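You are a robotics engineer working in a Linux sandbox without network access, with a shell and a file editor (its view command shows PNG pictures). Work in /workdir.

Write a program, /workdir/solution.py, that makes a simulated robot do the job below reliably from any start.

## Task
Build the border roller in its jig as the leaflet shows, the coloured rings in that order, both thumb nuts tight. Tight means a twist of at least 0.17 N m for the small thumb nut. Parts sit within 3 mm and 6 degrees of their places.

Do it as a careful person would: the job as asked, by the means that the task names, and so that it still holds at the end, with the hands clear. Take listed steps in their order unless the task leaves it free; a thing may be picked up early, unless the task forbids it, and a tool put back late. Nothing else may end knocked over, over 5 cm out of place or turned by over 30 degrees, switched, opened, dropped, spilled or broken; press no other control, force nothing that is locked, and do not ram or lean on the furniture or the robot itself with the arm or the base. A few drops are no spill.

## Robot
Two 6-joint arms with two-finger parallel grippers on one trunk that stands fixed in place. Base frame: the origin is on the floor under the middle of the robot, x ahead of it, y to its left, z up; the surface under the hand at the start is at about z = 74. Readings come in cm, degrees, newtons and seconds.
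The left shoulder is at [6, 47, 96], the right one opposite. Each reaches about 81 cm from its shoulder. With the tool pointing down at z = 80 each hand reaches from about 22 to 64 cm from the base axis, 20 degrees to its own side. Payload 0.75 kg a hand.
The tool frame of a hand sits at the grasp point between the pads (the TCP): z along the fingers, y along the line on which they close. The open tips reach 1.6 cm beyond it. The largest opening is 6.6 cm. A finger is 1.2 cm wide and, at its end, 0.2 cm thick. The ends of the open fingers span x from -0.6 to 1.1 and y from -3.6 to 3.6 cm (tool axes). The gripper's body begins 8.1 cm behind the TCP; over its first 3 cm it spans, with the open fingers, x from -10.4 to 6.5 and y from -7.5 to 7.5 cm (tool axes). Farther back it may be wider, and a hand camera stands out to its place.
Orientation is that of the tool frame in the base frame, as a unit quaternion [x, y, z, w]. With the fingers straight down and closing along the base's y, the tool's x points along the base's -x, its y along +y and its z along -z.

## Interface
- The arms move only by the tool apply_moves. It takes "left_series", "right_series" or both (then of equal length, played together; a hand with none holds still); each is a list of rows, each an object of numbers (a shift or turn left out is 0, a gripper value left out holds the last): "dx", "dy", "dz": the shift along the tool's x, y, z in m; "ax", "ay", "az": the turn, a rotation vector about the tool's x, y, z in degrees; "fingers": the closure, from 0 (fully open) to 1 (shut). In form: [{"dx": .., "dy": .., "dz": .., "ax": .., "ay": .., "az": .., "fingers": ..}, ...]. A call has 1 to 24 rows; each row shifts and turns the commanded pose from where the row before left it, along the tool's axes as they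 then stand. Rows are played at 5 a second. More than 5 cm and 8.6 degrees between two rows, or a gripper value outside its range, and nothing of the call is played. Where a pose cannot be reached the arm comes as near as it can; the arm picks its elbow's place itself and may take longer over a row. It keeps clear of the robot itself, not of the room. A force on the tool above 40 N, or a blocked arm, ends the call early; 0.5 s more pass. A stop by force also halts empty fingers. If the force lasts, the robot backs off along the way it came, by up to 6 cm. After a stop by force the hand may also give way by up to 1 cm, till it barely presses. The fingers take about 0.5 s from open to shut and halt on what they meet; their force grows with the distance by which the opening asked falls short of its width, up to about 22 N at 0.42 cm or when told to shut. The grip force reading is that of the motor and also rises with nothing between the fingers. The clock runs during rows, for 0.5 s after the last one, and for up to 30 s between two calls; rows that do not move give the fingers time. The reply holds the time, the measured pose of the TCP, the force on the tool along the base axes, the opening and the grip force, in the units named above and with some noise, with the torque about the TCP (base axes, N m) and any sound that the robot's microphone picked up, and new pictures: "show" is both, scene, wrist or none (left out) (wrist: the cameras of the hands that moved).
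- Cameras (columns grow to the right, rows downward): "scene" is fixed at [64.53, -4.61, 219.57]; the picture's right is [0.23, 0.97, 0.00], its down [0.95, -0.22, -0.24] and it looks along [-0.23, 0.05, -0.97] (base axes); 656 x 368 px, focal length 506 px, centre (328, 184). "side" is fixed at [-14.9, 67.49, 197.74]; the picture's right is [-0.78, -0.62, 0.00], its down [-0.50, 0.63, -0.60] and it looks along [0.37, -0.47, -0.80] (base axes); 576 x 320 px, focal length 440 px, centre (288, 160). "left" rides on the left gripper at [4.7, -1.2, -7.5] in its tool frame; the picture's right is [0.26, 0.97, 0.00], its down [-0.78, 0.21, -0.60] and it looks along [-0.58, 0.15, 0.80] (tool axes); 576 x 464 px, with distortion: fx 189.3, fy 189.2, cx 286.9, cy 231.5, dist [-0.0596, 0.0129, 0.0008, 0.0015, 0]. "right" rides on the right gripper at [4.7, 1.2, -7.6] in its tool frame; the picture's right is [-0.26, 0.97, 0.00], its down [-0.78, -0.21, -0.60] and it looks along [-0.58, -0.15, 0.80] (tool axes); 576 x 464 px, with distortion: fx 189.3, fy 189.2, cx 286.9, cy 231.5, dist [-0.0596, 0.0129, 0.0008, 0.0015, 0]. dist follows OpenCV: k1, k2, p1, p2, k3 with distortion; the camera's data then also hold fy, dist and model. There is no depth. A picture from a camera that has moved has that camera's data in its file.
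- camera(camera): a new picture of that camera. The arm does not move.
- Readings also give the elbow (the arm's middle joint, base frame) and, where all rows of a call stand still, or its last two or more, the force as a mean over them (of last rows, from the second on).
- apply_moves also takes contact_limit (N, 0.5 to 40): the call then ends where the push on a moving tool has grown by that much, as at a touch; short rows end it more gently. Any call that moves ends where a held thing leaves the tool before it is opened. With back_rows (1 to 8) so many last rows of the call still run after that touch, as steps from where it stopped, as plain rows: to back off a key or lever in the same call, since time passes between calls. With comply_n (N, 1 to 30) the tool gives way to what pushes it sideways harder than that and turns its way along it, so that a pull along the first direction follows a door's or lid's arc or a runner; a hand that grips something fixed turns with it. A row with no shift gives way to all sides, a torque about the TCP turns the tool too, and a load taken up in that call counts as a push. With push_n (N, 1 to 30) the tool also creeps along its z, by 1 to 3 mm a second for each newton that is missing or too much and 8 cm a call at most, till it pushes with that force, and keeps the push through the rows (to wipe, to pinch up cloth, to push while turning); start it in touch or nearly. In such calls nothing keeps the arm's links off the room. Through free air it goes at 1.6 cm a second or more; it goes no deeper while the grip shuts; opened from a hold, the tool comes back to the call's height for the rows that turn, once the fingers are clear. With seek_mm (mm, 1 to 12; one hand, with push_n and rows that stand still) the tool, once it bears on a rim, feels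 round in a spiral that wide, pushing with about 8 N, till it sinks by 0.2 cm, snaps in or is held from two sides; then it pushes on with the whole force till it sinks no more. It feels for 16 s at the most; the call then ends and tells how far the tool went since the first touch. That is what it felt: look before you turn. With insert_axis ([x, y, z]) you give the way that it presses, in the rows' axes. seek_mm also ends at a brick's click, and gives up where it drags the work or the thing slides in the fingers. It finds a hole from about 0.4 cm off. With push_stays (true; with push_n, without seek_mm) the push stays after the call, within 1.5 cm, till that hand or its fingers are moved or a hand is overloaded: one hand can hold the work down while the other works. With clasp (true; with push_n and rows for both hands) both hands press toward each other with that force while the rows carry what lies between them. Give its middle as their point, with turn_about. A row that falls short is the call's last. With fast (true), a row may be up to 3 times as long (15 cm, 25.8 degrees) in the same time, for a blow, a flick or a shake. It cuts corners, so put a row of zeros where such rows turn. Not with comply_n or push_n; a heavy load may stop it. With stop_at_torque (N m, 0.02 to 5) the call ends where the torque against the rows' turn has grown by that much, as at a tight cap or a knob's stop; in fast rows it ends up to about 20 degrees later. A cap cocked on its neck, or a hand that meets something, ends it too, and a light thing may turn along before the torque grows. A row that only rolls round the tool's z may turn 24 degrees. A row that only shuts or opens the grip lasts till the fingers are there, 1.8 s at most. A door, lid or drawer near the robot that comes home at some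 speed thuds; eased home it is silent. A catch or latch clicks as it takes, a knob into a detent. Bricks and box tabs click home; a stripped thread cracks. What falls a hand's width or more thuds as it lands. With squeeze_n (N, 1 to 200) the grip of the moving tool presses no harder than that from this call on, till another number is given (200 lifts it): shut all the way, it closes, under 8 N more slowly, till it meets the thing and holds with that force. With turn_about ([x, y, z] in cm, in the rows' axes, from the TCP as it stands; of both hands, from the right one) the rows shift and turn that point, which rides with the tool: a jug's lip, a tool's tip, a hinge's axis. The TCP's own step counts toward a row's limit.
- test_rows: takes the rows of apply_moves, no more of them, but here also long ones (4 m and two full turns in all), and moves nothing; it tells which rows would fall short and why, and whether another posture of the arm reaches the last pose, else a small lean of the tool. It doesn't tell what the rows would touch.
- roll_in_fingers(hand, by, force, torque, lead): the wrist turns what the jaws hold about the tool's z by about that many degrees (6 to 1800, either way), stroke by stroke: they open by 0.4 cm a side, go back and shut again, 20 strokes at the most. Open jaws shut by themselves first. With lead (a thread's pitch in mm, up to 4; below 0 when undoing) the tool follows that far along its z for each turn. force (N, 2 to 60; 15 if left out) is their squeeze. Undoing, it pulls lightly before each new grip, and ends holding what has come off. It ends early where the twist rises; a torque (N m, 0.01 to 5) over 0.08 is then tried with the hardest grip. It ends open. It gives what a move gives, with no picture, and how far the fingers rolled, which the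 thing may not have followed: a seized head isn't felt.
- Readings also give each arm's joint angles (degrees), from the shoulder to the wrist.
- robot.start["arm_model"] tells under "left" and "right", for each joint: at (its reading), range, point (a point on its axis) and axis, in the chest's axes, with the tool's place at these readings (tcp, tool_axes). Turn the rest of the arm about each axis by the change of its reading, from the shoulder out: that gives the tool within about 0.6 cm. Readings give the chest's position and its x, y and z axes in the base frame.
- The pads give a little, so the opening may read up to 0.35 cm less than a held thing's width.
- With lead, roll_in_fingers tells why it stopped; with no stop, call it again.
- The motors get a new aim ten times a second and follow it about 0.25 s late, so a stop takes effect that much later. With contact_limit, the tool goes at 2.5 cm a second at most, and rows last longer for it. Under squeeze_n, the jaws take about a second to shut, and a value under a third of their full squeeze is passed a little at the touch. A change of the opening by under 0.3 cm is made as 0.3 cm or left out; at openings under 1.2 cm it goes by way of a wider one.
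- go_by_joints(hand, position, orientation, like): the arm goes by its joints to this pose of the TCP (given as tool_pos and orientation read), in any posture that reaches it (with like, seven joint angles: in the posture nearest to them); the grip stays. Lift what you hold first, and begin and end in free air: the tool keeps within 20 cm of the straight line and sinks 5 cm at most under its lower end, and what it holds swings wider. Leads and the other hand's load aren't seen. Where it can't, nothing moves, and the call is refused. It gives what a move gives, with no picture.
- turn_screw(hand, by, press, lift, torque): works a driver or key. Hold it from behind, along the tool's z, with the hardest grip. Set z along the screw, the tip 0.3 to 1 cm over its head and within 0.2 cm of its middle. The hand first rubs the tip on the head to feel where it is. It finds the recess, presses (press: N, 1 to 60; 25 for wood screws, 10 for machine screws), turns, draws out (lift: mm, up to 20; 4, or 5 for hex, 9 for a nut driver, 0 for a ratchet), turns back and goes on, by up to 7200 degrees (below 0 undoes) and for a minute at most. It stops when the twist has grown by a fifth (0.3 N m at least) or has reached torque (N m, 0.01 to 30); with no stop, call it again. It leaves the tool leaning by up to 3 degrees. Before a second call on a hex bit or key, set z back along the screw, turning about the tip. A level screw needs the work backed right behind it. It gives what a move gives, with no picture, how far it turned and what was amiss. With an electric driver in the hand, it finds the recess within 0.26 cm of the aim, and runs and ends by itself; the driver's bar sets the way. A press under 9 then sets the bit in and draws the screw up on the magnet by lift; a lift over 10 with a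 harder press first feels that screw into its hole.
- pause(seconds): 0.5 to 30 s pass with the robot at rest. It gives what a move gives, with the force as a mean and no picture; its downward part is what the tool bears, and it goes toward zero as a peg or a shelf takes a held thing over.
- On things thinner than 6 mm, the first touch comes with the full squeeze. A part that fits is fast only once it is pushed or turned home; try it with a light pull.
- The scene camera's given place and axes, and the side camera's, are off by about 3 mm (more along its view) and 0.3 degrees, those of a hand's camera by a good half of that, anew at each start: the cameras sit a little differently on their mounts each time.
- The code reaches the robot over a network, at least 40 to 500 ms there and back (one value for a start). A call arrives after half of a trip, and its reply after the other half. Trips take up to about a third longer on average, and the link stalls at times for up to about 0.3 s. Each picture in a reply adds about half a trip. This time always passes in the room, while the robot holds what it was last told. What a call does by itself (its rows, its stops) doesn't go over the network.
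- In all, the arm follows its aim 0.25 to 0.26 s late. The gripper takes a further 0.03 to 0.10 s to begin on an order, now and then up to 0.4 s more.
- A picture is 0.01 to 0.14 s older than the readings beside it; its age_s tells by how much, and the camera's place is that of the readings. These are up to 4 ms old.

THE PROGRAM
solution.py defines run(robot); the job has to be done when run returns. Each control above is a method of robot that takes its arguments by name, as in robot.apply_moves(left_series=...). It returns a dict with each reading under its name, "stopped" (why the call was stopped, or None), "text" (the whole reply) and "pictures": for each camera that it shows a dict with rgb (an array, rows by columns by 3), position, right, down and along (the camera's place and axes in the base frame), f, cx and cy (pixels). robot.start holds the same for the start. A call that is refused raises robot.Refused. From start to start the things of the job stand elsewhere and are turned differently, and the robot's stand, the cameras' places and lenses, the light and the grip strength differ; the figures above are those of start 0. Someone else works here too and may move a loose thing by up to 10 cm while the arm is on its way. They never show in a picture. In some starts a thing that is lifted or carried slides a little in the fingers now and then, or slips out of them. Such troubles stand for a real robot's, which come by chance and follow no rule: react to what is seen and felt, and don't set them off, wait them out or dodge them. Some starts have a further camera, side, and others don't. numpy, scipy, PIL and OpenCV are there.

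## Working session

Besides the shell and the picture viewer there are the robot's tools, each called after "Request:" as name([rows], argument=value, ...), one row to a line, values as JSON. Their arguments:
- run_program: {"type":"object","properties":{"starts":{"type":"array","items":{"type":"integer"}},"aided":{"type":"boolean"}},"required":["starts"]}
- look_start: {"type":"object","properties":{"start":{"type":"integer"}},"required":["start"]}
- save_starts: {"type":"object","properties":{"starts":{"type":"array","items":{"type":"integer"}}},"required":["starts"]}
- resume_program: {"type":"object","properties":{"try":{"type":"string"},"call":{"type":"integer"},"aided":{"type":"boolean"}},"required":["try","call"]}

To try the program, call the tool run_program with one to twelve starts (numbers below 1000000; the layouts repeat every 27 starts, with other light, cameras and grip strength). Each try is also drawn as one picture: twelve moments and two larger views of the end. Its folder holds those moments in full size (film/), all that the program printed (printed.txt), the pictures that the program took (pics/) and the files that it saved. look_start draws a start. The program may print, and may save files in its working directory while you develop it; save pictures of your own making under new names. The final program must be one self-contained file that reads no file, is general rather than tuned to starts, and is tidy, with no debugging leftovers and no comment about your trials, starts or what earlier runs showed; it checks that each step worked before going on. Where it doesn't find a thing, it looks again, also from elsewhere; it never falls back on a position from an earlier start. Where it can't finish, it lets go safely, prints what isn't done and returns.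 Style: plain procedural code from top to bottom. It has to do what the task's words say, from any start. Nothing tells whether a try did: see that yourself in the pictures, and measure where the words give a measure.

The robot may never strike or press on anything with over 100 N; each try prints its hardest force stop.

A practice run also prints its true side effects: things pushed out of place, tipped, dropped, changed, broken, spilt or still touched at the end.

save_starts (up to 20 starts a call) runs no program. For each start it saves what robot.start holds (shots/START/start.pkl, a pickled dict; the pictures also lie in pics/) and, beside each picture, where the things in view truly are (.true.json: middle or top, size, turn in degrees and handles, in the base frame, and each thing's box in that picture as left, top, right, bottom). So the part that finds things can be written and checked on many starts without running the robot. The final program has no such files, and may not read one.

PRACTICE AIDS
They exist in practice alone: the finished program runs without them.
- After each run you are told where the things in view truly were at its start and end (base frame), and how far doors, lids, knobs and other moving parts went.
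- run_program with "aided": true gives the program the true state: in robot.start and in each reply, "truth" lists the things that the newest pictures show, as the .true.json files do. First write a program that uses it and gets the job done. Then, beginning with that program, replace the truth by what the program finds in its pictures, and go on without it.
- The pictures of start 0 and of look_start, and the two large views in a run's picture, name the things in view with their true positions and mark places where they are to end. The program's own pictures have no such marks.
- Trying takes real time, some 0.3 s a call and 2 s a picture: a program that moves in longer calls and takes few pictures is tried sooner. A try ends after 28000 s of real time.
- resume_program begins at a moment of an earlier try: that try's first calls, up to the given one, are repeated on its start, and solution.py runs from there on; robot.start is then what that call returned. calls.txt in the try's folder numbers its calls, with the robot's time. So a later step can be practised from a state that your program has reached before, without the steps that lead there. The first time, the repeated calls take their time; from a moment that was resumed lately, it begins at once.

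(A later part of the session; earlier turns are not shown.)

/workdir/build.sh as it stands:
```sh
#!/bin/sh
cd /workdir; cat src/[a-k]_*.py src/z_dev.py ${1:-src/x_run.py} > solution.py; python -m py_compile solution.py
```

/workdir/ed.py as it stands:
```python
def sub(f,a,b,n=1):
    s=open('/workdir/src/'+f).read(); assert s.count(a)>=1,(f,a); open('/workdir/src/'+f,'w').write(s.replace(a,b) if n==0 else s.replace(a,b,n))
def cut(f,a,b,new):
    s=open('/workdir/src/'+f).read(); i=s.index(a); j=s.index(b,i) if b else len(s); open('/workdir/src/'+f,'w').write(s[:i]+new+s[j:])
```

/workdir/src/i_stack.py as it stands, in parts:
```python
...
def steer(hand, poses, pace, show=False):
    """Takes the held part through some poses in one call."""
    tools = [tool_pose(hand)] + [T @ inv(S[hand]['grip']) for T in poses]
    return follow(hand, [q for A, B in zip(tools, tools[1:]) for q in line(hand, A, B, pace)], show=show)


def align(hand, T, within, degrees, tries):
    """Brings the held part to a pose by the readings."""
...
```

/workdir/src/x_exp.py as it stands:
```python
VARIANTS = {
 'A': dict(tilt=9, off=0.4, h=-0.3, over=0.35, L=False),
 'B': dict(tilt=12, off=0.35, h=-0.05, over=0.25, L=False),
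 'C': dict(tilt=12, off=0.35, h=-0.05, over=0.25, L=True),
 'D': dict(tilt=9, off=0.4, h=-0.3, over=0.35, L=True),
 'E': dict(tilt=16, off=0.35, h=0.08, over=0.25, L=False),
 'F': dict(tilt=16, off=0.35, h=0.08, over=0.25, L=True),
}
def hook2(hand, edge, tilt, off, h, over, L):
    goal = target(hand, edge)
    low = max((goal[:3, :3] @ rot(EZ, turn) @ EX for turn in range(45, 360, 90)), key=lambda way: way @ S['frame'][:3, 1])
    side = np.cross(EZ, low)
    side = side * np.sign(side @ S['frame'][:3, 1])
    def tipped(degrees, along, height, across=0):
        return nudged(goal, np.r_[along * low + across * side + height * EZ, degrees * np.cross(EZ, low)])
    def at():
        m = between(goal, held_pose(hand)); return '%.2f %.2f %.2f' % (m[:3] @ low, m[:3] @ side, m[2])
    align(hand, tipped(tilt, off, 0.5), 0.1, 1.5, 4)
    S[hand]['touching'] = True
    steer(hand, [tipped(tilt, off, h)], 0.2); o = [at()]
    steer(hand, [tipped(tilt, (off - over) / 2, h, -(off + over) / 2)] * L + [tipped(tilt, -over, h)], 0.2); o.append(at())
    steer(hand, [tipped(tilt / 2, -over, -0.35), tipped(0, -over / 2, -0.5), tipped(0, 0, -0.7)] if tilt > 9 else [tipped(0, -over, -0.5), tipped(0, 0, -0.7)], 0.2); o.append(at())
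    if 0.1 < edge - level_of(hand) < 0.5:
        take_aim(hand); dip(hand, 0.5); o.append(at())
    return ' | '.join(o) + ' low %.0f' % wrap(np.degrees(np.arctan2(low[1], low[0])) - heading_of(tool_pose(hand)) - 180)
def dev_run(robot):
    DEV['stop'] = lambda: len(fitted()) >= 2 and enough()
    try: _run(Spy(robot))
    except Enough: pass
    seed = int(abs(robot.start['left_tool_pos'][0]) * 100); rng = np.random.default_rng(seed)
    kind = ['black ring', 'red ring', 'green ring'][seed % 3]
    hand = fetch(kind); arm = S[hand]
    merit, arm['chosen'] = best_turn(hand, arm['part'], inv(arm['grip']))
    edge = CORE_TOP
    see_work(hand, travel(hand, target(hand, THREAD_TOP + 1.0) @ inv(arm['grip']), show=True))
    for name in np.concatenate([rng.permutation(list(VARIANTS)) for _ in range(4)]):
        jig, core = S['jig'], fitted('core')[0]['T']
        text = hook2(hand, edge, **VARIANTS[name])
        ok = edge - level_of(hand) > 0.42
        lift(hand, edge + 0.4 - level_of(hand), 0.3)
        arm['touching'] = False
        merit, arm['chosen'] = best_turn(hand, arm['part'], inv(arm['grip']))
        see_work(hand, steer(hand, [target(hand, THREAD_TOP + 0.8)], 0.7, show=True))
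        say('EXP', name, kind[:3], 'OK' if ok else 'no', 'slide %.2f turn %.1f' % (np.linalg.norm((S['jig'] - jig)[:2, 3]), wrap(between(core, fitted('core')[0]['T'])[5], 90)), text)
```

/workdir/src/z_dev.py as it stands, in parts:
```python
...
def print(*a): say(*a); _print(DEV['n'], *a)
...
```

Request:
run_program(starts=[16,6,8,13,22,14,21,15,3,11])

```text
start 16: the program ran to its end; ended at 715 s after 314 calls; force stops 0; side effects: br ring3 is still touched; picture: runs/028_start16/film.png
truly, at the start (base frame, cm): white bush middle [28.2, 6.6, 74.4], turned -25.0 degrees; square core middle [59.2, 9.3, 79.1], turned -51.0 degrees; black bar ring middle [43.5, 34.3, 75.3], turned -104.0 degrees; red dot ring middle [56.8, -15.5, 75.4], turned -111.0 degrees; yellow diamond ring middle [32.4, 21.6, 75.4], turned -124.0 degrees; green leaf ring middle [37.6, -35.8, 75.7], turned 175.0 degrees; yellow diamond ring middle [57.8, 26.0, 75.4], turned -13.0 degrees; red dot ring middle [44.5, 12.5, 75.4], turned -25.0 degrees; black bar ring middle [33.4, -21.8, 75.3], turned 56.0 degrees; end disc middle [44.7, -33.5, 75.3], turned 99.0 degrees; white bush middle [34.0, -1.7, 75.3], turned 136.0 degrees; blue side plate middle [55.5, -26.5, 76.0], turned -90.0 degrees; small thumb nut middle [61.2, -4.7, 75.6], turned -131.0 degrees; small thumb nut middle [59.1, 2.5, 75.6], turned -141.0 degrees; blue roller frame middle [49.5, -4.6, 81.4], turned -90.0 degrees; roller work board middle [46.0, -1.0, 76.0], turned -90.0 degrees
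truly, at the end (base frame, cm): white bush middle [28.2, 6.6, 74.4], turned -25.0 degrees; square core middle [49.8, 3.2, 80.5], turned -56.0 degrees; black bar ring middle [43.5, 34.3, 75.3], turned -104.0 degrees; red dot ring middle [56.8, -15.5, 75.4], turned -111.0 degrees; yellow diamond ring middle [32.4, 21.6, 75.4], turned -124.0 degrees; green leaf ring middle [49.9, 3.3, 89.5], turned -146.0 degrees; yellow diamond ring middle [57.8, 26.0, 75.4], turned -13.0 degrees; red dot ring middle [44.5, 12.5, 75.4], turned -25.0 degrees; black bar ring middle [33.4, -21.8, 75.3], turned 56.0 degrees; end disc middle [44.7, -33.5, 75.3], turned 99.0 degrees; white bush middle [49.8, 3.1, 75.9], turned -177.0 degrees; blue side plate middle [55.5, -26.5, 76.0], turned -90.0 degrees; small thumb nut middle [61.2, -4.7, 75.6], turned -131.0 degrees; small thumb nut middle [59.1, 2.5, 75.6], turned -141.0 degrees; blue roller frame middle [49.4, -4.5, 81.5], turned -92.0 degrees; roller work board middle [46.0, -1.0, 76.0], turned -90.0 degrees
21 Setback: the bush is not where it was
real 1255 s

start 6: the program crashed; ended at 473 s after 237 calls; force stops 0; side effects: br frame is still touched; picture: runs/028_start6/film.png
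truly, at the start (base frame, cm): white bush middle [33.8, 5.0, 75.3], turned -169.0 degrees; square core middle [57.6, 11.3, 79.1], turned -177.0 degrees; black bar ring middle [46.8, 34.2, 75.3], turned -174.0 degrees; red dot ring middle [48.4, -20.5, 75.4], turned -13.0 degrees; yellow diamond ring middle [30.7, 21.4, 75.4], turned 145.0 degrees; green leaf ring middle [35.1, -38.7, 75.7], turned 67.0 degrees; yellow diamond ring middle [57.4, 23.2, 75.4], turned -62.0 degrees; red dot ring middle [44.5, 12.5, 75.4], turned -25.0 degrees; black bar ring middle [34.2, -14.0, 75.3], turned 143.0 degrees; end disc middle [44.2, -34.3, 75.3], turned 133.0 degrees; white bush middle [34.2, -1.9, 75.3], turned -163.0 degrees; blue side plate middle [55.5, -26.5, 76.0], turned -90.0 degrees; small thumb nut middle [59.0, -14.1, 75.6], turned 48.0 degrees; small thumb nut middle [55.9, -19.2, 75.6], turned 88.0 degrees; blue roller frame middle [49.5, -4.6, 81.4], turned -90.0 degrees; roller work board middle [46.0, -1.0, 76.0], turned -90.0 degrees
truly, at the end (base frame, cm): white bush middle [33.9, 4.9, 75.3], turned -170.0 degrees; square core middle [49.7, 3.1, 80.6], turned 119.0 degrees; black bar ring middle [46.9, 34.1, 75.3], turned -174.0 degrees; red dot ring middle [48.5, -20.6, 75.4], turned -13.0 degrees; yellow diamond ring middle [30.8, 21.3, 75.4], turned 145.0 degrees; green leaf ring middle [35.2, -38.8, 75.7], turned 67.0 degrees; yellow diamond ring middle [57.5, 23.1, 75.4], turned -62.0 degrees; red dot ring middle [44.6, 12.4, 75.4], turned -25.0 degrees; black bar ring middle [49.8, 3.2, 84.6], turned 120.0 degrees; end disc middle [44.3, -34.4, 75.3], turned 133.0 degrees; white bush middle [49.7, 3.1, 75.9], turned -173.0 degrees; blue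 side plate middle [55.6, -26.6, 76.0], turned -90.0 degrees; small thumb nut middle [59.1, -14.2, 75.6], turned 48.0 degrees; small thumb nut middle [56.0, -19.3, 75.6], turned 88.0 degrees; blue roller frame middle [49.6, -4.6, 81.5], turned -91.0 degrees; roller work board middle [46.1, -1.1, 76.0], turned -90.0 degrees
real 1024 s
Traceback (most recent call last):
  File "solution.py", line 1798, in run
    try: dev_run(robot)
         ~~~~~~~^^^^^^^
  File "solution.py", line 1838, in dev_run
    text = hook2(hand, edge, **VARIANTS[name])
  File "solution.py", line 1818, in hook2
    align(hand, tipped(tilt, off, 0.5), 0.1, 1.5, 4)
    ~~~~~^^^^^^^^^^^^^^^^^^^^^^^^^^^^^^^^^^^^^^^^^^^
  File "solution.py", line 1474, in align
    steer(hand, [T], 0.7)
    ~~~~~^^^^^^^^^^^^^^^^
  File "solution.py", line 1466, in steer
    return follow(hand, [q for A, B in zip(tools, tools[1:]) for q in line(hand, A, B, pace)], show=show)
  File "solution.py", line 751, in follow
    reply = send(hand, aims + aims[-1:] * (2 if show else 0), opening, show)
  File "solution.py", line 723, in send
    raise Trouble('the %s has slipped in the %s hand' % (arm['part']['kind'], hand))
<run_path>.Trouble: the black ring has slipped in the left hand

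start 8: the program ran to its end; ended at 586 s after 311 calls; force stops 0; side effects: br ring3 is still touched; picture: runs/028_start8/film.png
truly, at the start (base frame, cm): white bush middle [28.8, -5.6, 74.4], turned 24.0 degrees; square core middle [61.0, 8.5, 79.1], turned -168.0 degrees; black bar ring middle [47.3, 33.1, 75.3], turned -17.0 degrees; red dot ring middle [57.2, -12.9, 75.4], turned -23.0 degrees; yellow diamond ring middle [40.1, 25.6, 75.4], turned 2.0 degrees; green leaf ring middle [33.2, -38.2, 75.7], turned -37.0 degrees; yellow diamond ring middle [60.9, 21.2, 75.4], turned 136.0 degrees; red dot ring middle [44.5, 12.5, 75.4], turned -25.0 degrees; black bar ring middle [35.2, -18.8, 75.3], turned 72.0 degrees; end disc middle [41.5, -31.2, 75.3], turned -5.0 degrees; white bush middle [43.5, -19.5, 75.3], turned -145.0 degrees; blue side plate middle [55.5, -26.5, 76.0], turned -90.0 degrees; small thumb nut middle [43.7, -12.3, 75.6], turned 76.0 degrees; small thumb nut middle [33.2, 0.1, 75.6], turned 69.0 degrees; blue roller frame middle [49.5, -4.6, 81.4], turned -90.0 degrees; roller work board middle [46.0, -1.0, 76.0], turned -90.0 degrees
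truly, at the end (base frame, cm): square core middle [49.8, 3.1, 80.5], turned -148.0 degrees; black bar ring middle [47.4, 33.0, 75.3], turned -17.0 degrees; red dot ring middle [57.3, -13.0, 75.4], turned -23.0 degrees; yellow diamond ring middle [40.2, 25.5, 75.4], turned 2.0 degrees; green leaf ring middle [49.9, 3.3, 89.5], turned -58.0 degrees; yellow diamond ring middle [61.0, 21.1, 75.4], turned 136.0 degrees; red dot ring middle [44.6, 12.4, 75.4], turned -25.0 degrees; black bar ring middle [35.3, -18.9, 75.3], turned 72.0 degrees; end disc middle [41.6, -31.3, 75.3], turned -5.0 degrees; white bush middle [43.6, -19.6, 75.3], turned -145.0 degrees; blue side plate middle [55.6, -26.6, 76.0], turned -90.0 degrees; small thumb nut middle [43.8, -12.4, 75.6], turned 76.0 degrees; small thumb nut middle [33.3, 0.0, 75.6], turned 69.0 degrees; blue roller frame middle [49.5, -4.5, 81.5], turned -92.0 degrees; roller work board middle [46.1, -1.1, 76.0], turned -90.0 degrees; border roller leaflet middle [78.7, -6.9, 87.3], turned -93.0 degrees
real 1132 s

start 13: the program ran to its end; ended at 537 s after 280 calls; force stops 0; side effects: br ring3 is still touched; picture: runs/028_start13/film.png
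truly, at the start (base frame, cm): white bush middle [28.0, -11.7, 74.4], turned 18.0 degrees; square core middle [54.5, 12.5, 79.1], turned -90.0 degrees; black bar ring middle [46.3, 36.4, 75.3], turned -154.0 degrees; red dot ring middle [45.0, -20.0, 75.4], turned -77.0 degrees; yellow diamond ring middle [34.4, 24.9, 75.4], turned 160.0 degrees; green leaf ring middle [50.0, -36.2, 75.7], turned 89.0 degrees; yellow diamond ring middle [57.5, 21.5, 75.4], turned 151.0 degrees; red dot ring middle [44.5, 12.5, 75.4], turned -25.0 degrees; black bar ring middle [35.4, -20.9, 75.3], turned 78.0 degrees; end disc middle [49.1, -28.2, 75.3], turned 72.0 degrees; white bush middle [36.5, -2.0, 75.3], turned -33.0 degrees; blue side plate middle [55.5, -26.5, 76.0], turned -90.0 degrees; small thumb nut middle [64.4, -19.8, 74.7], turned -113.0 degrees; small thumb nut middle [40.9, -8.4, 75.6], turned -115.0 degrees; blue roller frame middle [49.5, -4.6, 81.4], turned -90.0 degrees; roller work board middle [46.0, -1.0, 76.0], turned -90.0 degrees
truly, at the end (base frame, cm): white bush middle [49.6, 3.2, 75.9], turned -33.0 degrees; square core middle [49.6, 3.2, 80.5], turned -139.0 degrees; black bar ring middle [46.3, 36.4, 75.3], turned -154.0 degrees; red dot ring middle [45.0, -20.0, 75.4], turned -77.0 degrees; yellow diamond ring middle [34.4, 24.9, 75.4], turned 160.0 degrees; green leaf ring middle [49.6, 3.4, 89.6], turned 130.0 degrees; yellow diamond ring middle [57.5, 21.5, 75.4], turned 151.0 degrees; red dot ring middle [44.5, 12.5, 75.4], turned -25.0 degrees; black bar ring middle [35.4, -20.9, 75.3], turned 78.0 degrees; end disc middle [49.1, -28.2, 75.3], turned 72.0 degrees; white bush middle [36.5, -2.0, 75.3], turned -33.0 degrees; blue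 side plate middle [55.5, -26.5, 76.0], turned -90.0 degrees; small thumb nut middle [64.4, -19.8, 74.7], turned -113.0 degrees; small thumb nut middle [40.9, -8.4, 75.6], turned -115.0 degrees; blue roller frame middle [49.5, -4.4, 81.5], turned -91.0 degrees; roller work board middle [46.0, -1.0, 76.0], turned -90.0 degrees
real 1031 s

start 22: the program ran to its end; ended at 627 s after 317 calls; force stops 0; side effects: br ring0 is still touched; picture: runs/028_start22/film.png
truly, at the start (base frame, cm): white bush middle [48.3, 38.7, 75.3], turned 102.0 degrees; square core middle [64.4, 9.3, 79.1], turned -21.0 degrees; black bar ring middle [55.6, 27.7, 75.3], turned -36.0 degrees; red dot ring middle [61.5, -8.8, 75.4], turned 11.0 degrees; yellow diamond ring middle [40.0, 24.4, 75.4], turned 151.0 degrees; green leaf ring middle [39.0, -33.6, 75.7], turned 46.0 degrees; yellow diamond ring middle [66.5, 25.2, 75.4], turned -90.0 degrees; red dot ring middle [51.8, 14.6, 75.4], turned 77.0 degrees; black bar ring middle [42.2, -10.4, 75.3], turned 84.0 degrees; end disc middle [54.2, -38.2, 75.3], turned 46.0 degrees; white bush middle [40.4, -3.2, 75.3], turned 153.0 degrees; blue side plate middle [60.5, -26.5, 76.0], turned -90.0 degrees; small thumb nut middle [49.5, -16.7, 75.6], turned -49.0 degrees; small thumb nut middle [57.0, -18.8, 75.6], turned -62.0 degrees; blue roller frame middle [54.5, -4.6, 81.4], turned -90.0 degrees; roller work board middle [51.0, -1.0, 76.0], turned -90.0 degrees
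truly, at the end (base frame, cm): white bush middle [52.6, 36.1, 75.3], turned 100.0 degrees; square core middle [58.1, 0.4, 80.5], turned -47.0 degrees; black bar ring middle [58.1, 0.3, 89.5], turned -37.0 degrees; red dot ring middle [64.5, -11.8, 75.4], turned 10.0 degrees; yellow diamond ring middle [43.9, 22.1, 75.4], turned 149.0 degrees; green leaf ring middle [41.2, -35.9, 75.7], turned 44.0 degrees; yellow diamond ring middle [70.4, 22.1, 75.4], turned -92.0 degrees; red dot ring middle [55.4, 11.9, 75.4], turned 75.0 degrees; black bar ring middle [45.1, -12.8, 75.3], turned 82.0 degrees; end disc middle [56.3, -40.9, 75.3], turned 44.0 degrees; white bush middle [58.1, 0.4, 75.9], turned 161.0 degrees; blue side plate middle [62.9, -29.4, 76.0], turned -92.0 degrees; small thumb nut middle [52.2, -19.3, 75.6], turned -50.0 degrees; small thumb nut middle [59.7, -21.6, 75.6], turned -64.0 degrees; blue roller frame middle [57.5, -7.2, 81.5], turned -94.0 degrees; roller work board middle [54.3, -3.7, 76.0], turned -92.0 degrees
real 1214 s

start 14: the program ran to its end; ended at 560 s after 267 calls; force stops 0; side effects: br ring1 is still touched; picture: runs/028_start14/film.png
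truly, at the start (base frame, cm): white bush middle [29.3, 12.4, 75.3], turned -8.0 degrees; square core middle [55.0, 17.0, 79.1], turned 166.0 degrees; black bar ring middle [43.0, 37.6, 75.3], turned -128.0 degrees; red dot ring middle [30.7, -6.9, 75.4], turned 84.0 degrees; yellow diamond ring middle [32.5, 27.9, 75.4], turned -26.0 degrees; green leaf ring middle [43.4, -25.2, 75.7], turned -134.0 degrees; yellow diamond ring middle [54.8, 24.4, 75.4], turned 90.0 degrees; red dot ring middle [41.3, 21.2, 75.4], turned -99.0 degrees; black bar ring middle [31.0, -15.0, 75.3], turned -12.0 degrees; end disc middle [27.7, -33.4, 75.3], turned 69.0 degrees; white bush middle [53.0, -3.2, 75.3], turned -63.0 degrees; blue side plate middle [50.5, -21.5, 76.0], turned -90.0 degrees; small thumb nut middle [50.3, 5.5, 75.6], turned 121.0 degrees; small thumb nut middle [59.0, -4.5, 74.7], turned -102.0 degrees; blue roller frame middle [44.5, 0.4, 81.4], turned -90.0 degrees; roller work board middle [41.0, 4.0, 76.0], turned -90.0 degrees
truly, at the end (base frame, cm): white bush middle [44.6, 8.2, 75.9], turned -79.0 degrees; square core middle [44.7, 8.2, 80.5], turned 145.0 degrees; black bar ring middle [43.1, 37.5, 75.3], turned -128.0 degrees; red dot ring middle [44.5, 8.4, 88.7], turned -36.0 degrees; yellow diamond ring middle [32.6, 27.8, 75.4], turned -26.0 degrees; green leaf ring middle [43.5, -25.3, 75.7], turned -134.0 degrees; yellow diamond ring middle [54.9, 24.3, 75.4], turned 90.0 degrees; red dot ring middle [41.4, 21.1, 75.4], turned -99.0 degrees; black bar ring middle [31.1, -15.1, 75.3], turned -12.0 degrees; end disc middle [27.8, -33.5, 75.3], turned 69.0 degrees; white bush middle [53.1, -3.3, 75.3], turned -63.0 degrees; blue side plate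 middle [50.6, -21.6, 76.0], turned -90.0 degrees; small thumb nut middle [50.4, 5.4, 75.6], turned 121.0 degrees; small thumb nut middle [59.0, -4.5, 74.7], turned -102.0 degrees; blue roller frame middle [44.6, 0.5, 81.5], turned -91.0 degrees; roller work board middle [41.1, 3.9, 76.0], turned -90.0 degrees
real 1067 s

start 21: the program ran to its end; ended at 558 s after 306 calls; force stops 0; side effects: br ring6 is still touched; picture: runs/028_start21/film.png
truly, at the start (base frame, cm): white bush middle [30.1, 4.6, 75.3], turned 27.0 degrees; square core middle [60.7, 15.0, 79.1], turned -26.0 degrees; black bar ring middle [50.3, 27.2, 75.3], turned -173.0 degrees; red dot ring middle [45.6, -21.3, 75.4], turned 117.0 degrees; yellow diamond ring middle [30.3, 21.4, 75.4], turned -13.0 degrees; green leaf ring middle [36.0, -34.3, 75.7], turned -61.0 degrees; yellow diamond ring middle [59.1, 26.4, 75.4], turned -95.0 degrees; red dot ring middle [49.9, 16.2, 75.4], turned 95.0 degrees; black bar ring middle [33.6, -11.5, 75.3], turned 135.0 degrees; end disc middle [51.0, -36.0, 75.3], turned 83.0 degrees; white bush middle [56.5, -17.6, 75.3], turned 159.0 degrees; blue side plate middle [55.5, -26.5, 76.0], turned -90.0 degrees; small thumb nut middle [33.3, -23.7, 75.6], turned 17.0 degrees; small thumb nut middle [61.0, -8.5, 75.6], turned 128.0 degrees; blue roller frame middle [49.5, -4.6, 81.4], turned -90.0 degrees; roller work board middle [46.0, -1.0, 76.0], turned -90.0 degrees
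truly, at the end (base frame, cm): white bush middle [50.0, 2.9, 75.9], turned -2.0 degrees; square core middle [50.0, 2.9, 80.5], turned -57.0 degrees; black bar ring middle [50.6, 26.9, 75.3], turned -173.0 degrees; red dot ring middle [45.8, -21.6, 75.4], turned 117.0 degrees; yellow diamond ring middle [30.6, 21.1, 75.4], turned -13.0 degrees; green leaf ring middle [36.2, -34.6, 75.7], turned -61.0 degrees; yellow diamond ring middle [59.4, 26.1, 75.4], turned -95.0 degrees; red dot ring middle [50.2, 15.9, 75.4], turned 95.0 degrees; black bar ring middle [50.2, 2.9, 89.0], turned 123.0 degrees; end disc middle [51.2, -36.3, 75.3], turned 83.0 degrees; white bush middle [56.7, -17.9, 75.3], turned 158.0 degrees; blue side plate middle [55.7, -26.8, 76.0], turned -90.0 degrees; small thumb nut middle [33.5, -24.0, 75.6], turned 17.0 degrees; small thumb nut middle [61.3, -8.8, 75.6], turned 127.0 degrees; blue roller frame middle [49.7, -4.8, 81.5], turned -93.0 degrees; roller work board middle [46.3, -1.3, 76.0], turned -90.0 degrees
real 1070 s

start 15: the program ran to its end; ended at 629 s after 319 calls; force stops 0; side effects: br ring3 is still touched; picture: runs/028_start15/film.png
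truly, at the start (base frame, cm): white bush middle [27.8, 0.7, 75.3], turned 5.0 degrees; square core middle [50.4, 4.2, 79.1], turned 175.0 degrees; black bar ring middle [37.2, 16.6, 75.3], turned 36.0 degrees; red dot ring middle [50.4, -14.2, 75.4], turned -11.0 degrees; yellow diamond ring middle [28.6, 18.0, 75.4], turned -99.0 degrees; green leaf ring middle [32.2, -39.3, 75.7], turned 112.0 degrees; yellow diamond ring middle [49.9, 18.5, 75.4], turned 7.0 degrees; red dot ring middle [37.9, 4.1, 75.4], turned 84.0 degrees; black bar ring middle [33.3, -21.1, 75.3], turned 86.0 degrees; end disc middle [58.2, -37.9, 75.0], turned -167.0 degrees; white bush middle [52.1, -22.3, 75.3], turned 76.0 degrees; blue side plate middle [50.5, -31.5, 76.0], turned -90.0 degrees; small thumb nut middle [58.9, -18.4, 74.7], turned 7.0 degrees; small thumb nut middle [44.1, -25.8, 75.6], turned -143.0 degrees; blue roller frame middle [44.5, -9.6, 81.4], turned -90.0 degrees; roller work board middle [41.0, -6.0, 76.0], turned -90.0 degrees
truly, at the end (base frame, cm): white bush middle [45.6, -2.9, 75.9], turned 64.0 degrees; square core middle [45.6, -2.9, 80.5], turned -133.0 degrees; black bar ring middle [38.2, 15.6, 75.3], turned 36.0 degrees; red dot ring middle [51.2, -15.3, 75.4], turned -11.0 degrees; yellow diamond ring middle [29.6, 17.0, 75.4], turned -100.0 degrees; green leaf ring middle [45.7, -3.0, 89.5], turned 51.0 degrees; yellow diamond ring middle [50.9, 17.4, 75.4], turned 7.0 degrees; red dot ring middle [38.8, 3.1, 75.4], turned 83.0 degrees; black bar ring middle [34.1, -22.1, 75.3], turned 86.0 degrees; end disc middle [59.0, -38.8, 75.0], turned -159.0 degrees; white bush middle [52.9, -23.4, 75.3], turned 76.0 degrees; blue side plate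 middle [51.2, -32.6, 76.0], turned -90.0 degrees; small thumb nut middle [59.0, -18.4, 74.7], turned 9.0 degrees; small thumb nut middle [44.8, -26.9, 75.6], turned -143.0 degrees; blue roller frame middle [45.2, -10.5, 81.5], turned -93.0 degrees; roller work board middle [41.9, -7.1, 76.0], turned -90.0 degrees
real 1220 s

start 3: the program ran to its end; ended at 525 s after 281 calls; force stops 0; side effects: br ring5 is still touched; picture: runs/028_start3/film.png
truly, at the start (base frame, cm): white bush middle [33.5, -16.4, 74.4], turned -54.0 degrees; square core middle [59.5, 12.5, 79.1], turned -90.0 degrees; black bar ring middle [53.2, 33.5, 75.3], turned -165.0 degrees; red dot ring middle [64.5, -17.2, 75.4], turned -126.0 degrees; yellow diamond ring middle [37.7, 24.0, 75.4], turned -4.0 degrees; green leaf ring middle [37.9, -32.4, 75.7], turned -87.0 degrees; yellow diamond ring middle [59.4, 20.7, 75.4], turned 139.0 degrees; red dot ring middle [48.2, 11.2, 75.4], turned -3.0 degrees; black bar ring middle [38.4, -7.7, 75.3], turned -145.0 degrees; end disc middle [47.7, -35.1, 75.3], turned -56.0 degrees; white bush middle [62.4, 3.0, 75.3], turned 69.0 degrees; blue side plate middle [60.5, -26.5, 76.0], turned -90.0 degrees; small thumb nut middle [47.9, -19.3, 75.6], turned 59.0 degrees; small thumb nut middle [53.6, -20.5, 75.6], turned 127.0 degrees; blue roller frame middle [54.5, -4.6, 81.4], turned -90.0 degrees; roller work board middle [51.0, -1.0, 76.0], turned -90.0 degrees
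truly, at the end (base frame, cm): white bush middle [55.5, 2.5, 75.9], turned 16.0 degrees; square core middle [55.4, 2.4, 80.5], turned -127.0 degrees; black bar ring middle [54.2, 32.8, 75.3], turned -165.0 degrees; red dot ring middle [65.1, -18.0, 75.4], turned -126.0 degrees; yellow diamond ring middle [38.6, 23.4, 75.4], turned -4.0 degrees; green leaf ring middle [38.4, -33.0, 75.7], turned -88.0 degrees; yellow diamond ring middle [60.3, 20.0, 75.4], turned 139.0 degrees; red dot ring middle [55.5, 2.6, 89.4], turned -37.0 degrees; black bar ring middle [39.1, -8.3, 75.3], turned -146.0 degrees; end disc middle [48.2, -35.8, 75.3], turned -57.0 degrees; white bush middle [63.2, 2.2, 75.3], turned 68.0 degrees; blue side plate middle [61.1, -27.3, 76.0], turned -90.0 degrees; small thumb nut middle [48.5, -20.0, 75.6], turned 58.0 degrees; small thumb nut middle [54.2, -21.2, 75.6], turned 126.0 degrees; blue roller frame middle [55.1, -5.2, 81.5], turned -93.0 degrees; roller work board middle [51.8, -1.7, 76.0], turned -90.0 degrees
real 1018 s

start 11: the program ran to its end; ended at 522 s after 266 calls; force stops 0; side effects: br ring3 is still touched; picture: runs/028_start11/film.png
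truly, at the start (base frame, cm): white bush middle [28.2, 6.9, 74.4], turned 161.0 degrees; square core middle [52.3, 11.5, 79.1], turned 20.0 degrees; black bar ring middle [43.8, 27.5, 75.3], turned 110.0 degrees; red dot ring middle [34.7, -4.3, 75.4], turned -179.0 degrees; yellow diamond ring middle [33.5, 23.7, 75.4], turned 37.0 degrees; green leaf ring middle [33.2, -38.5, 75.7], turned -173.0 degrees; yellow diamond ring middle [58.2, 24.0, 75.4], turned 119.0 degrees; red dot ring middle [44.3, 14.1, 75.4], turned -163.0 degrees; black bar ring middle [36.0, -20.0, 75.3], turned -12.0 degrees; end disc middle [49.4, -27.0, 75.3], turned 109.0 degrees; white bush middle [56.8, -8.1, 75.3], turned 116.0 degrees; blue side plate middle [55.5, -26.5, 76.0], turned -90.0 degrees; small thumb nut middle [44.3, -9.6, 75.6], turned 136.0 degrees; small thumb nut middle [44.4, -14.3, 75.6], turned 62.0 degrees; blue roller frame middle [49.5, -4.6, 81.4], turned -90.0 degrees; roller work board middle [46.0, -1.0, 76.0], turned -90.0 degrees
truly, at the end (base frame, cm): white bush middle [49.8, 3.1, 75.9], turned 110.0 degrees; square core middle [49.8, 3.1, 80.5], turned 29.0 degrees; black bar ring middle [43.8, 27.5, 75.3], turned 110.0 degrees; red dot ring middle [34.7, -4.3, 75.4], turned -179.0 degrees; yellow diamond ring middle [33.5, 23.7, 75.4], turned 37.0 degrees; green leaf ring middle [49.8, 3.1, 89.5], turned 118.0 degrees; yellow diamond ring middle [58.2, 24.0, 75.4], turned 119.0 degrees; red dot ring middle [44.3, 14.1, 75.4], turned -163.0 degrees; black bar ring middle [36.0, -20.0, 75.3], turned -12.0 degrees; end disc middle [49.4, -27.0, 75.3], turned 109.0 degrees; white bush middle [56.8, -8.1, 75.3], turned 116.0 degrees; blue side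 plate middle [55.5, -26.5, 76.0], turned -90.0 degrees; small thumb nut middle [44.3, -9.6, 75.6], turned 135.0 degrees; small thumb nut middle [44.4, -14.3, 75.6], turned 61.0 degrees; blue roller frame middle [49.4, -4.5, 81.5], turned -92.0 degrees; roller work board middle [46.0, -1.0, 76.0], turned -90.0 degrees
real 996 s
```

```bash
cd /workdir && cat > t37.py <<'EOF'
import glob,sys,numpy as np,collections
run=sys.argv[1]; tot=collections.defaultdict(list)
for f in sorted(glob.glob('runs/%s_start*/dev.txt'%run)):
    L=[l.split() for l in open(f) if ' EXP ' in l]
    if not L: continue
    d=collections.defaultdict(str)
    for l in L: d[l[3]]+='+' if l[5]=='OK' else '-'; tot[l[3]].append((l[5]=='OK',float(l[7]),abs(float(l[9]))))
    print(f.split('start')[1].split('/')[0].rjust(3),L[0][4],' '.join(k+':'+d[k] for k in sorted(d)),'low',L[0][-1],L[-1][-1])
for k in sorted(tot): print(k,len(tot[k]),np.mean(tot[k],0).round(2))
EOF
python t37.py 028; grep EXP runs/028_start22/dev.txt | cut -c15- | sort -s -k1,1 | head -24;  grep EXP runs/028_start11/dev.txt | cut -c15- | sort -s -k1,1 | awk 'NR%2'
```

```text
 11 gre A:++-- B:+++- C:+++- D:+--- E:++-- F:++-- low -27 -27
 13 gre A:-+++ B:-+++ C:++++ D:+++- E:++++ F:++++ low -16 -16
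 14 red A:++++ B:++++ C:-+++ D:+-+- E:++++ F:-+-+ low -28 -24
 15 gre A:-+++ B:++++ C:+++- D:--++ E:++-- F:+++- low -9 -9
 16 gre A:-+-- B:+--- C:++-- D:++-+ E:++++ F:+--- low -34 -34
 21 bla A:---- B:+--- C:-+-- D:-+-- E:---- F:+--- low -39 -38
 22 bla A:-++- B:+-+- C:+++- D:-+-- E:-+-- F:-+-- low -40 -40
  3 red A:+--+ B:+++- C:++-+ D:+-+- E:---+ F:+-++ low -22 -21
  6 bla A:+++ B:+-++ C:+-++ D:++-- E:++++ F:+-++ low -39 -37
  8 gre A:-+-- B:+++- C:+++- D:++-- E:+++- F:+--- low -58 -57
A 39 [0.54 0.05 1.9 ]
B 40 [0.68 0.03 1.24]
C 40 [0.7  0.03 1.16]
D 40 [0.48 0.08 2.15]
E 40 [0.62 0.03 1.45]
F 40 [0.52 0.05 1.7 ]
A bla no slide 0.09 turn 0.2 0.38 0.07 -0.00 | -0.11 0.19 -0.14 | -0.20 0.08 -0.14 | -0.23 0.13 -0.11 low -40
A bla OK slide 0.18 turn 1.2 0.34 -0.03 -0.13 | -0.18 0.16 -0.09 | -0.04 0.01 -0.52 low -40
A bla OK slide 0.27 turn 1.6 0.33 -0.08 -0.45 | -0.17 0.04 -0.43 | -0.00 0.09 -0.84 low -40
A bla no slide 0.00 turn -2.9 0.29 -0.03 -0.02 | 0.02 0.23 0.15 | -0.15 0.24 0.21 low -40
B bla OK slide 0.02 turn 1.0 0.35 0.00 -0.08 | 0.09 0.23 0.00 | 0.08 0.02 -0.32 | 0.07 -0.00 -0.65 low -41
B bla no slide 0.02 turn 0.3 0.28 -0.05 0.02 | -0.02 0.11 -0.09 | -0.05 0.09 -0.06 low -40
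B bla OK slide 0.10 turn 1.7 0.38 -0.02 -0.06 | -0.07 0.11 -0.05 | -0.15 -0.03 -0.09 | -0.00 -0.03 -0.87 low -40
B bla no slide 0.03 turn -7.2 0.19 0.06 0.24 | -0.08 0.34 0.37 | -0.19 0.28 0.32 low -40
C bla OK slide 0.02 turn 0.9 0.28 0.07 -0.12 | 0.03 0.13 -0.33 | 0.10 0.20 -0.19 | 0.06 0.10 -0.85 low -40
C bla OK slide 0.13 turn 1.0 0.33 -0.01 -0.03 | -0.02 0.04 -0.19 | -0.08 -0.01 -0.33 | 0.01 0.00 -0.87 low -40
C bla OK slide 0.17 turn 1.0 0.37 0.06 0.08 | -0.03 -0.00 -0.06 | -0.02 -0.06 -0.32 | 0.03 0.03 -0.77 low -39
C bla no slide 0.04 turn -6.4 0.31 0.20 0.30 | -0.10 0.17 0.25 | -0.21 0.28 0.23 low -40
D bla no slide 0.21 turn 10.0 0.53 0.12 0.02 | 0.11 0.37 0.05 | -0.07 0.28 0.02 low -41
D bla OK slide 0.39 turn 0.8 0.28 0.16 0.19 | -0.23 0.38 0.18 | -0.09 -0.01 -0.61 low -40
D bla no slide 0.39 turn 1.5 0.40 0.10 0.13 | -0.15 0.31 0.14 | -0.17 0.17 -0.07 low -40
D bla no slide 0.32 turn -4.3 0.31 0.16 0.18 | -0.24 0.35 0.22 | -0.30 0.22 0.14 low -39
E bla no slide 0.01 turn 2.8 0.41 0.08 0.05 | 0.11 0.36 0.22 | 0.01 0.20 0.56 low -41
E bla OK slide 0.09 turn 0.4 0.40 0.08 0.06 | 0.03 0.15 0.02 | -0.08 0.05 -0.15 | -0.04 0.02 -0.49 low -40
E bla no slide 0.14 turn 1.3 0.52 -0.03 -0.11 | -0.00 0.08 -0.14 | -0.16 0.07 0.13 low -39
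E bla no slide 0.08 turn -8.5 0.39 0.15 0.22 | 0.14 0.37 0.34 | 0.05 0.28 0.24 low -40
F bla no slide 0.02 turn 2.6 0.33 -0.02 0.03 | -0.03 0.07 -0.05 | 0.04 0.19 0.03 low -41
F bla OK slide 0.11 turn 0.1 0.43 0.09 0.09 | 0.07 0.08 0.07 | 0.11 0.11 -0.21 | 0.09 0.03 -0.58 low -40
F bla no slide 0.42 turn -0.6 0.39 0.26 0.26 | -0.02 0.42 0.27 | -0.09 0.20 0.19 low -40
F bla no slide 0.27 turn -4.7 0.27 0.08 0.29 | -0.14 0.26 0.45 | -0.16 0.15 0.24 low -39
A gre OK slide 0.02 turn -0.5 0.30 0.02 -0.11 | -0.02 -0.19 -0.18 | 0.05 0.00 -0.39 | 0.10 0.08 -0.80 low -27
A gre no slide 0.02 turn -3.0 0.25 -0.07 -0.00 | -0.01 -0.36 0.18 | 0.02 -0.26 0.09 low -27
B gre OK slide 0.02 turn 0.1 0.34 0.08 -0.04 | -0.04 0.02 -0.20 | 0.08 0.09 -0.94 low -27
B gre OK slide 0.05 turn -0.6 0.38 0.06 0.05 | -0.09 0.01 -0.14 | 0.08 0.04 -0.88 low -27
C gre OK slide 0.05 turn 0.1 0.32 0.16 -0.02 | -0.00 0.08 -0.26 | 0.01 0.14 -0.73 low -27
C gre OK slide 0.02 turn 0.1 0.30 0.00 -0.06 | 0.04 -0.11 -0.06 | 0.12 0.02 -0.65 low -27
D gre OK slide 0.02 turn -0.0 0.31 -0.01 -0.04 | -0.03 -0.08 -0.38 | 0.04 0.09 -0.81 low -27
D gre no slide 0.01 turn -2.2 0.41 -0.09 0.03 | 0.19 -0.45 0.10 | 0.16 -0.42 0.12 low -28
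E gre OK slide 0.04 turn -1.0 0.42 -0.05 0.01 | -0.10 -0.02 0.09 | 0.08 0.01 -0.87 low -27
E gre no slide 0.01 turn -0.8 0.42 0.05 0.07 | 0.04 -0.11 0.07 | -0.02 -0.20 -0.02 low -27
F gre OK slide 0.03 turn -0.5 0.29 -0.09 0.16 | -0.06 -0.05 0.00 | -0.03 0.06 -0.67 low -27
F gre no slide 0.03 turn -2.0 0.39 0.00 -0.03 | 0.09 -0.19 0.05 | 0.03 -0.25 -0.05 low -28
```

```bash
cd /workdir && grep EXP runs/028_start21/dev.txt | cut -c15- | head -18; grep -A40 "EXP" runs/028_start21/dev.txt | grep -E "held|work" | head -8; tail -5 runs/028_start6/dev.txt | cut -c1-200
```

```text
F bla OK slide 0.04 turn 0.8 0.26 0.02 0.26 | -0.05 -0.16 0.20 | -0.11 -0.07 -0.59 low -39
C bla no slide 0.03 turn 1.7 0.43 -0.03 0.02 | 0.21 -0.36 0.09 | 0.10 -0.56 0.09 low -38
B bla OK slide 0.03 turn -0.8 0.29 0.12 -0.01 | 0.03 -0.23 -0.02 | 0.02 -0.22 -0.19 | 0.08 -0.14 -0.71 low -38
A bla no slide 0.06 turn -3.4 0.34 -0.02 0.03 | 0.12 -0.49 0.13 | 0.13 -0.43 0.17 low -38
E bla no slide 0.01 turn -0.9 0.45 -0.05 -0.02 | 0.17 -0.25 0.04 | 0.03 -0.10 -0.16 | 0.03 -0.15 -0.16 low -38
D bla no slide 0.11 turn 6.2 0.39 -0.07 0.06 | 0.17 -0.30 0.13 | 0.06 -0.35 0.17 low -38
A bla no slide 0.15 turn 7.2 0.41 0.06 0.07 | 0.02 0.36 0.10 | -0.04 0.31 0.19 low -38
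B bla no slide 0.01 turn -7.6 0.31 -0.09 0.14 | 0.03 0.42 0.26 | 0.09 0.44 0.15 low -38
F bla no slide 0.04 turn 7.1 0.34 -0.00 0.05 | 0.21 -0.24 0.12 | 0.06 -0.32 0.14 low -38
D bla OK slide 0.05 turn 0.0 0.29 -0.10 0.02 | -0.08 -0.00 -0.36 | -0.06 0.00 -0.41 | -0.04 -0.08 -0.79 low -37
C bla OK slide 0.03 turn -1.3 0.39 0.02 0.11 | -0.06 0.02 0.08 | 0.05 0.09 -0.76 low -37
E bla no slide 0.01 turn 5.0 0.34 0.00 0.24 | 0.13 0.27 0.14 | 0.01 0.27 0.13 low -37
D bla no slide 0.07 turn -1.4 0.41 0.07 0.06 | -0.05 0.09 0.00 | -0.14 0.08 -0.02 low -37
E bla no slide 0.04 turn -6.5 0.40 -0.09 0.06 | -0.08 0.21 0.45 | -0.04 0.28 0.19 low -37
C bla no slide 0.02 turn -8.6 0.29 0.22 0.48 | 0.00 0.23 0.27 | 0.02 0.43 0.20 low -37
B bla no slide 0.06 turn -8.1 0.20 -0.09 0.27 | 0.01 -0.27 0.29 | 0.04 -0.38 0.18 low -38
A bla no slide 0.02 turn 6.3 0.33 -0.08 0.11 | 0.27 -0.23 0.12 | 0.13 -0.30 0.19 low -38
F bla no slide 0.05 turn -7.9 0.33 -0.07 0.27 | 0.17 -0.29 0.21 | 0.03 -0.37 0.18 low -38
 126  255      held 0.41 [-0.   -0.01 -0.01 -0.18  0.14 -0.12]
 126  255      work 0.51 moved [ 0.11 -0.09 -0.01 -1.02] jig [46.13 -0.6  74.95]
 137  271      held 0.41 [-0.    0.    0.01 -0.09  0.05 -0.15]
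 137  271      work 0.52 moved [ 0.08 -0.01 -0.02 -0.84] jig [46.16 -0.6  74.93]
 146  286      held 0.43 [ 0.   -0.02 -0.02 -0.14  0.21 -0.08]
 146  286      work 0.51 moved [-0.02 -0.05  0.03  0.38] jig [46.18 -0.66 74.95]
 157  302      held 0.42 [0.01 0.01 0.   0.02 0.07 0.1 ]
 157  302      work 0.51 moved [ 0.04 -0.01 -0.04 -0.44] jig [46.18 -0.65 74.92]
 226  455 EXP B bla OK slide 0.04 turn -0.7 0.27 0.09 0.01 | -0.14 -0.06 -0.06 | -0.04 0.03 -0.78 low -37
 235  469      held 0.52 [ 0.    0.   -0.   -0.06  0.01  0.06]
 235  469      work 0.55 moved [-0.11  0.08  0.08  1.05] jig [45.84 -1.06 74.98]
 235  469 EXP E bla OK slide 0.05 turn -0.5 0.44 0.01 0.03 | -0.05 0.06 -0.04 | 0.04 0.16 -0.87 low -37
 236  472    TEXT ['stopped in row 7 (left hand): the held thing left the tool; the commanded pose is now the measured one']
```

```bash
cd /workdir && python - <<'EOF'
from ed import *
cut('x_exp.py','VARIANTS','def hook2','''VARIANTS = {
 'G': dict(tilt=20, off=0.3, h=0.28, over=0.15, L=False),
 'H': dict(tilt=20, off=0.3, h=0.28, over=0.15, L=True),
 'I': dict(tilt=15, off=0.3, h=0.22, over=0.15, L=False),
 'J': dict(tilt=24, off=0.3, h=0.34, over=0.2, L=False),
 'K': dict(tilt=10, off=0.15, h=0.08, over=0.1, L=False),
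}
''')
sub('x_exp.py',"align(hand, tipped(tilt, off, 0.5), 0.1, 1.5, 4)","align(hand, tipped(tilt, off, h + 0.45), 0.1, 1.5, 4)")
cut('x_exp.py',"    steer(hand, [tipped(tilt / 2","    if 0.1 <","""    steer(hand, [tipped(7, -over, -0.1)], 0.2); o.append(at())
    steer(hand, [tipped(0, -over / 2, -0.4), tipped(0, 0, -0.65)], 0.2); o.append(at())
""")
sub('x_exp.py',"range(4)]","range(5)]")
EOF
./build.sh src/x_exp.py
```

```text
(no output)
```

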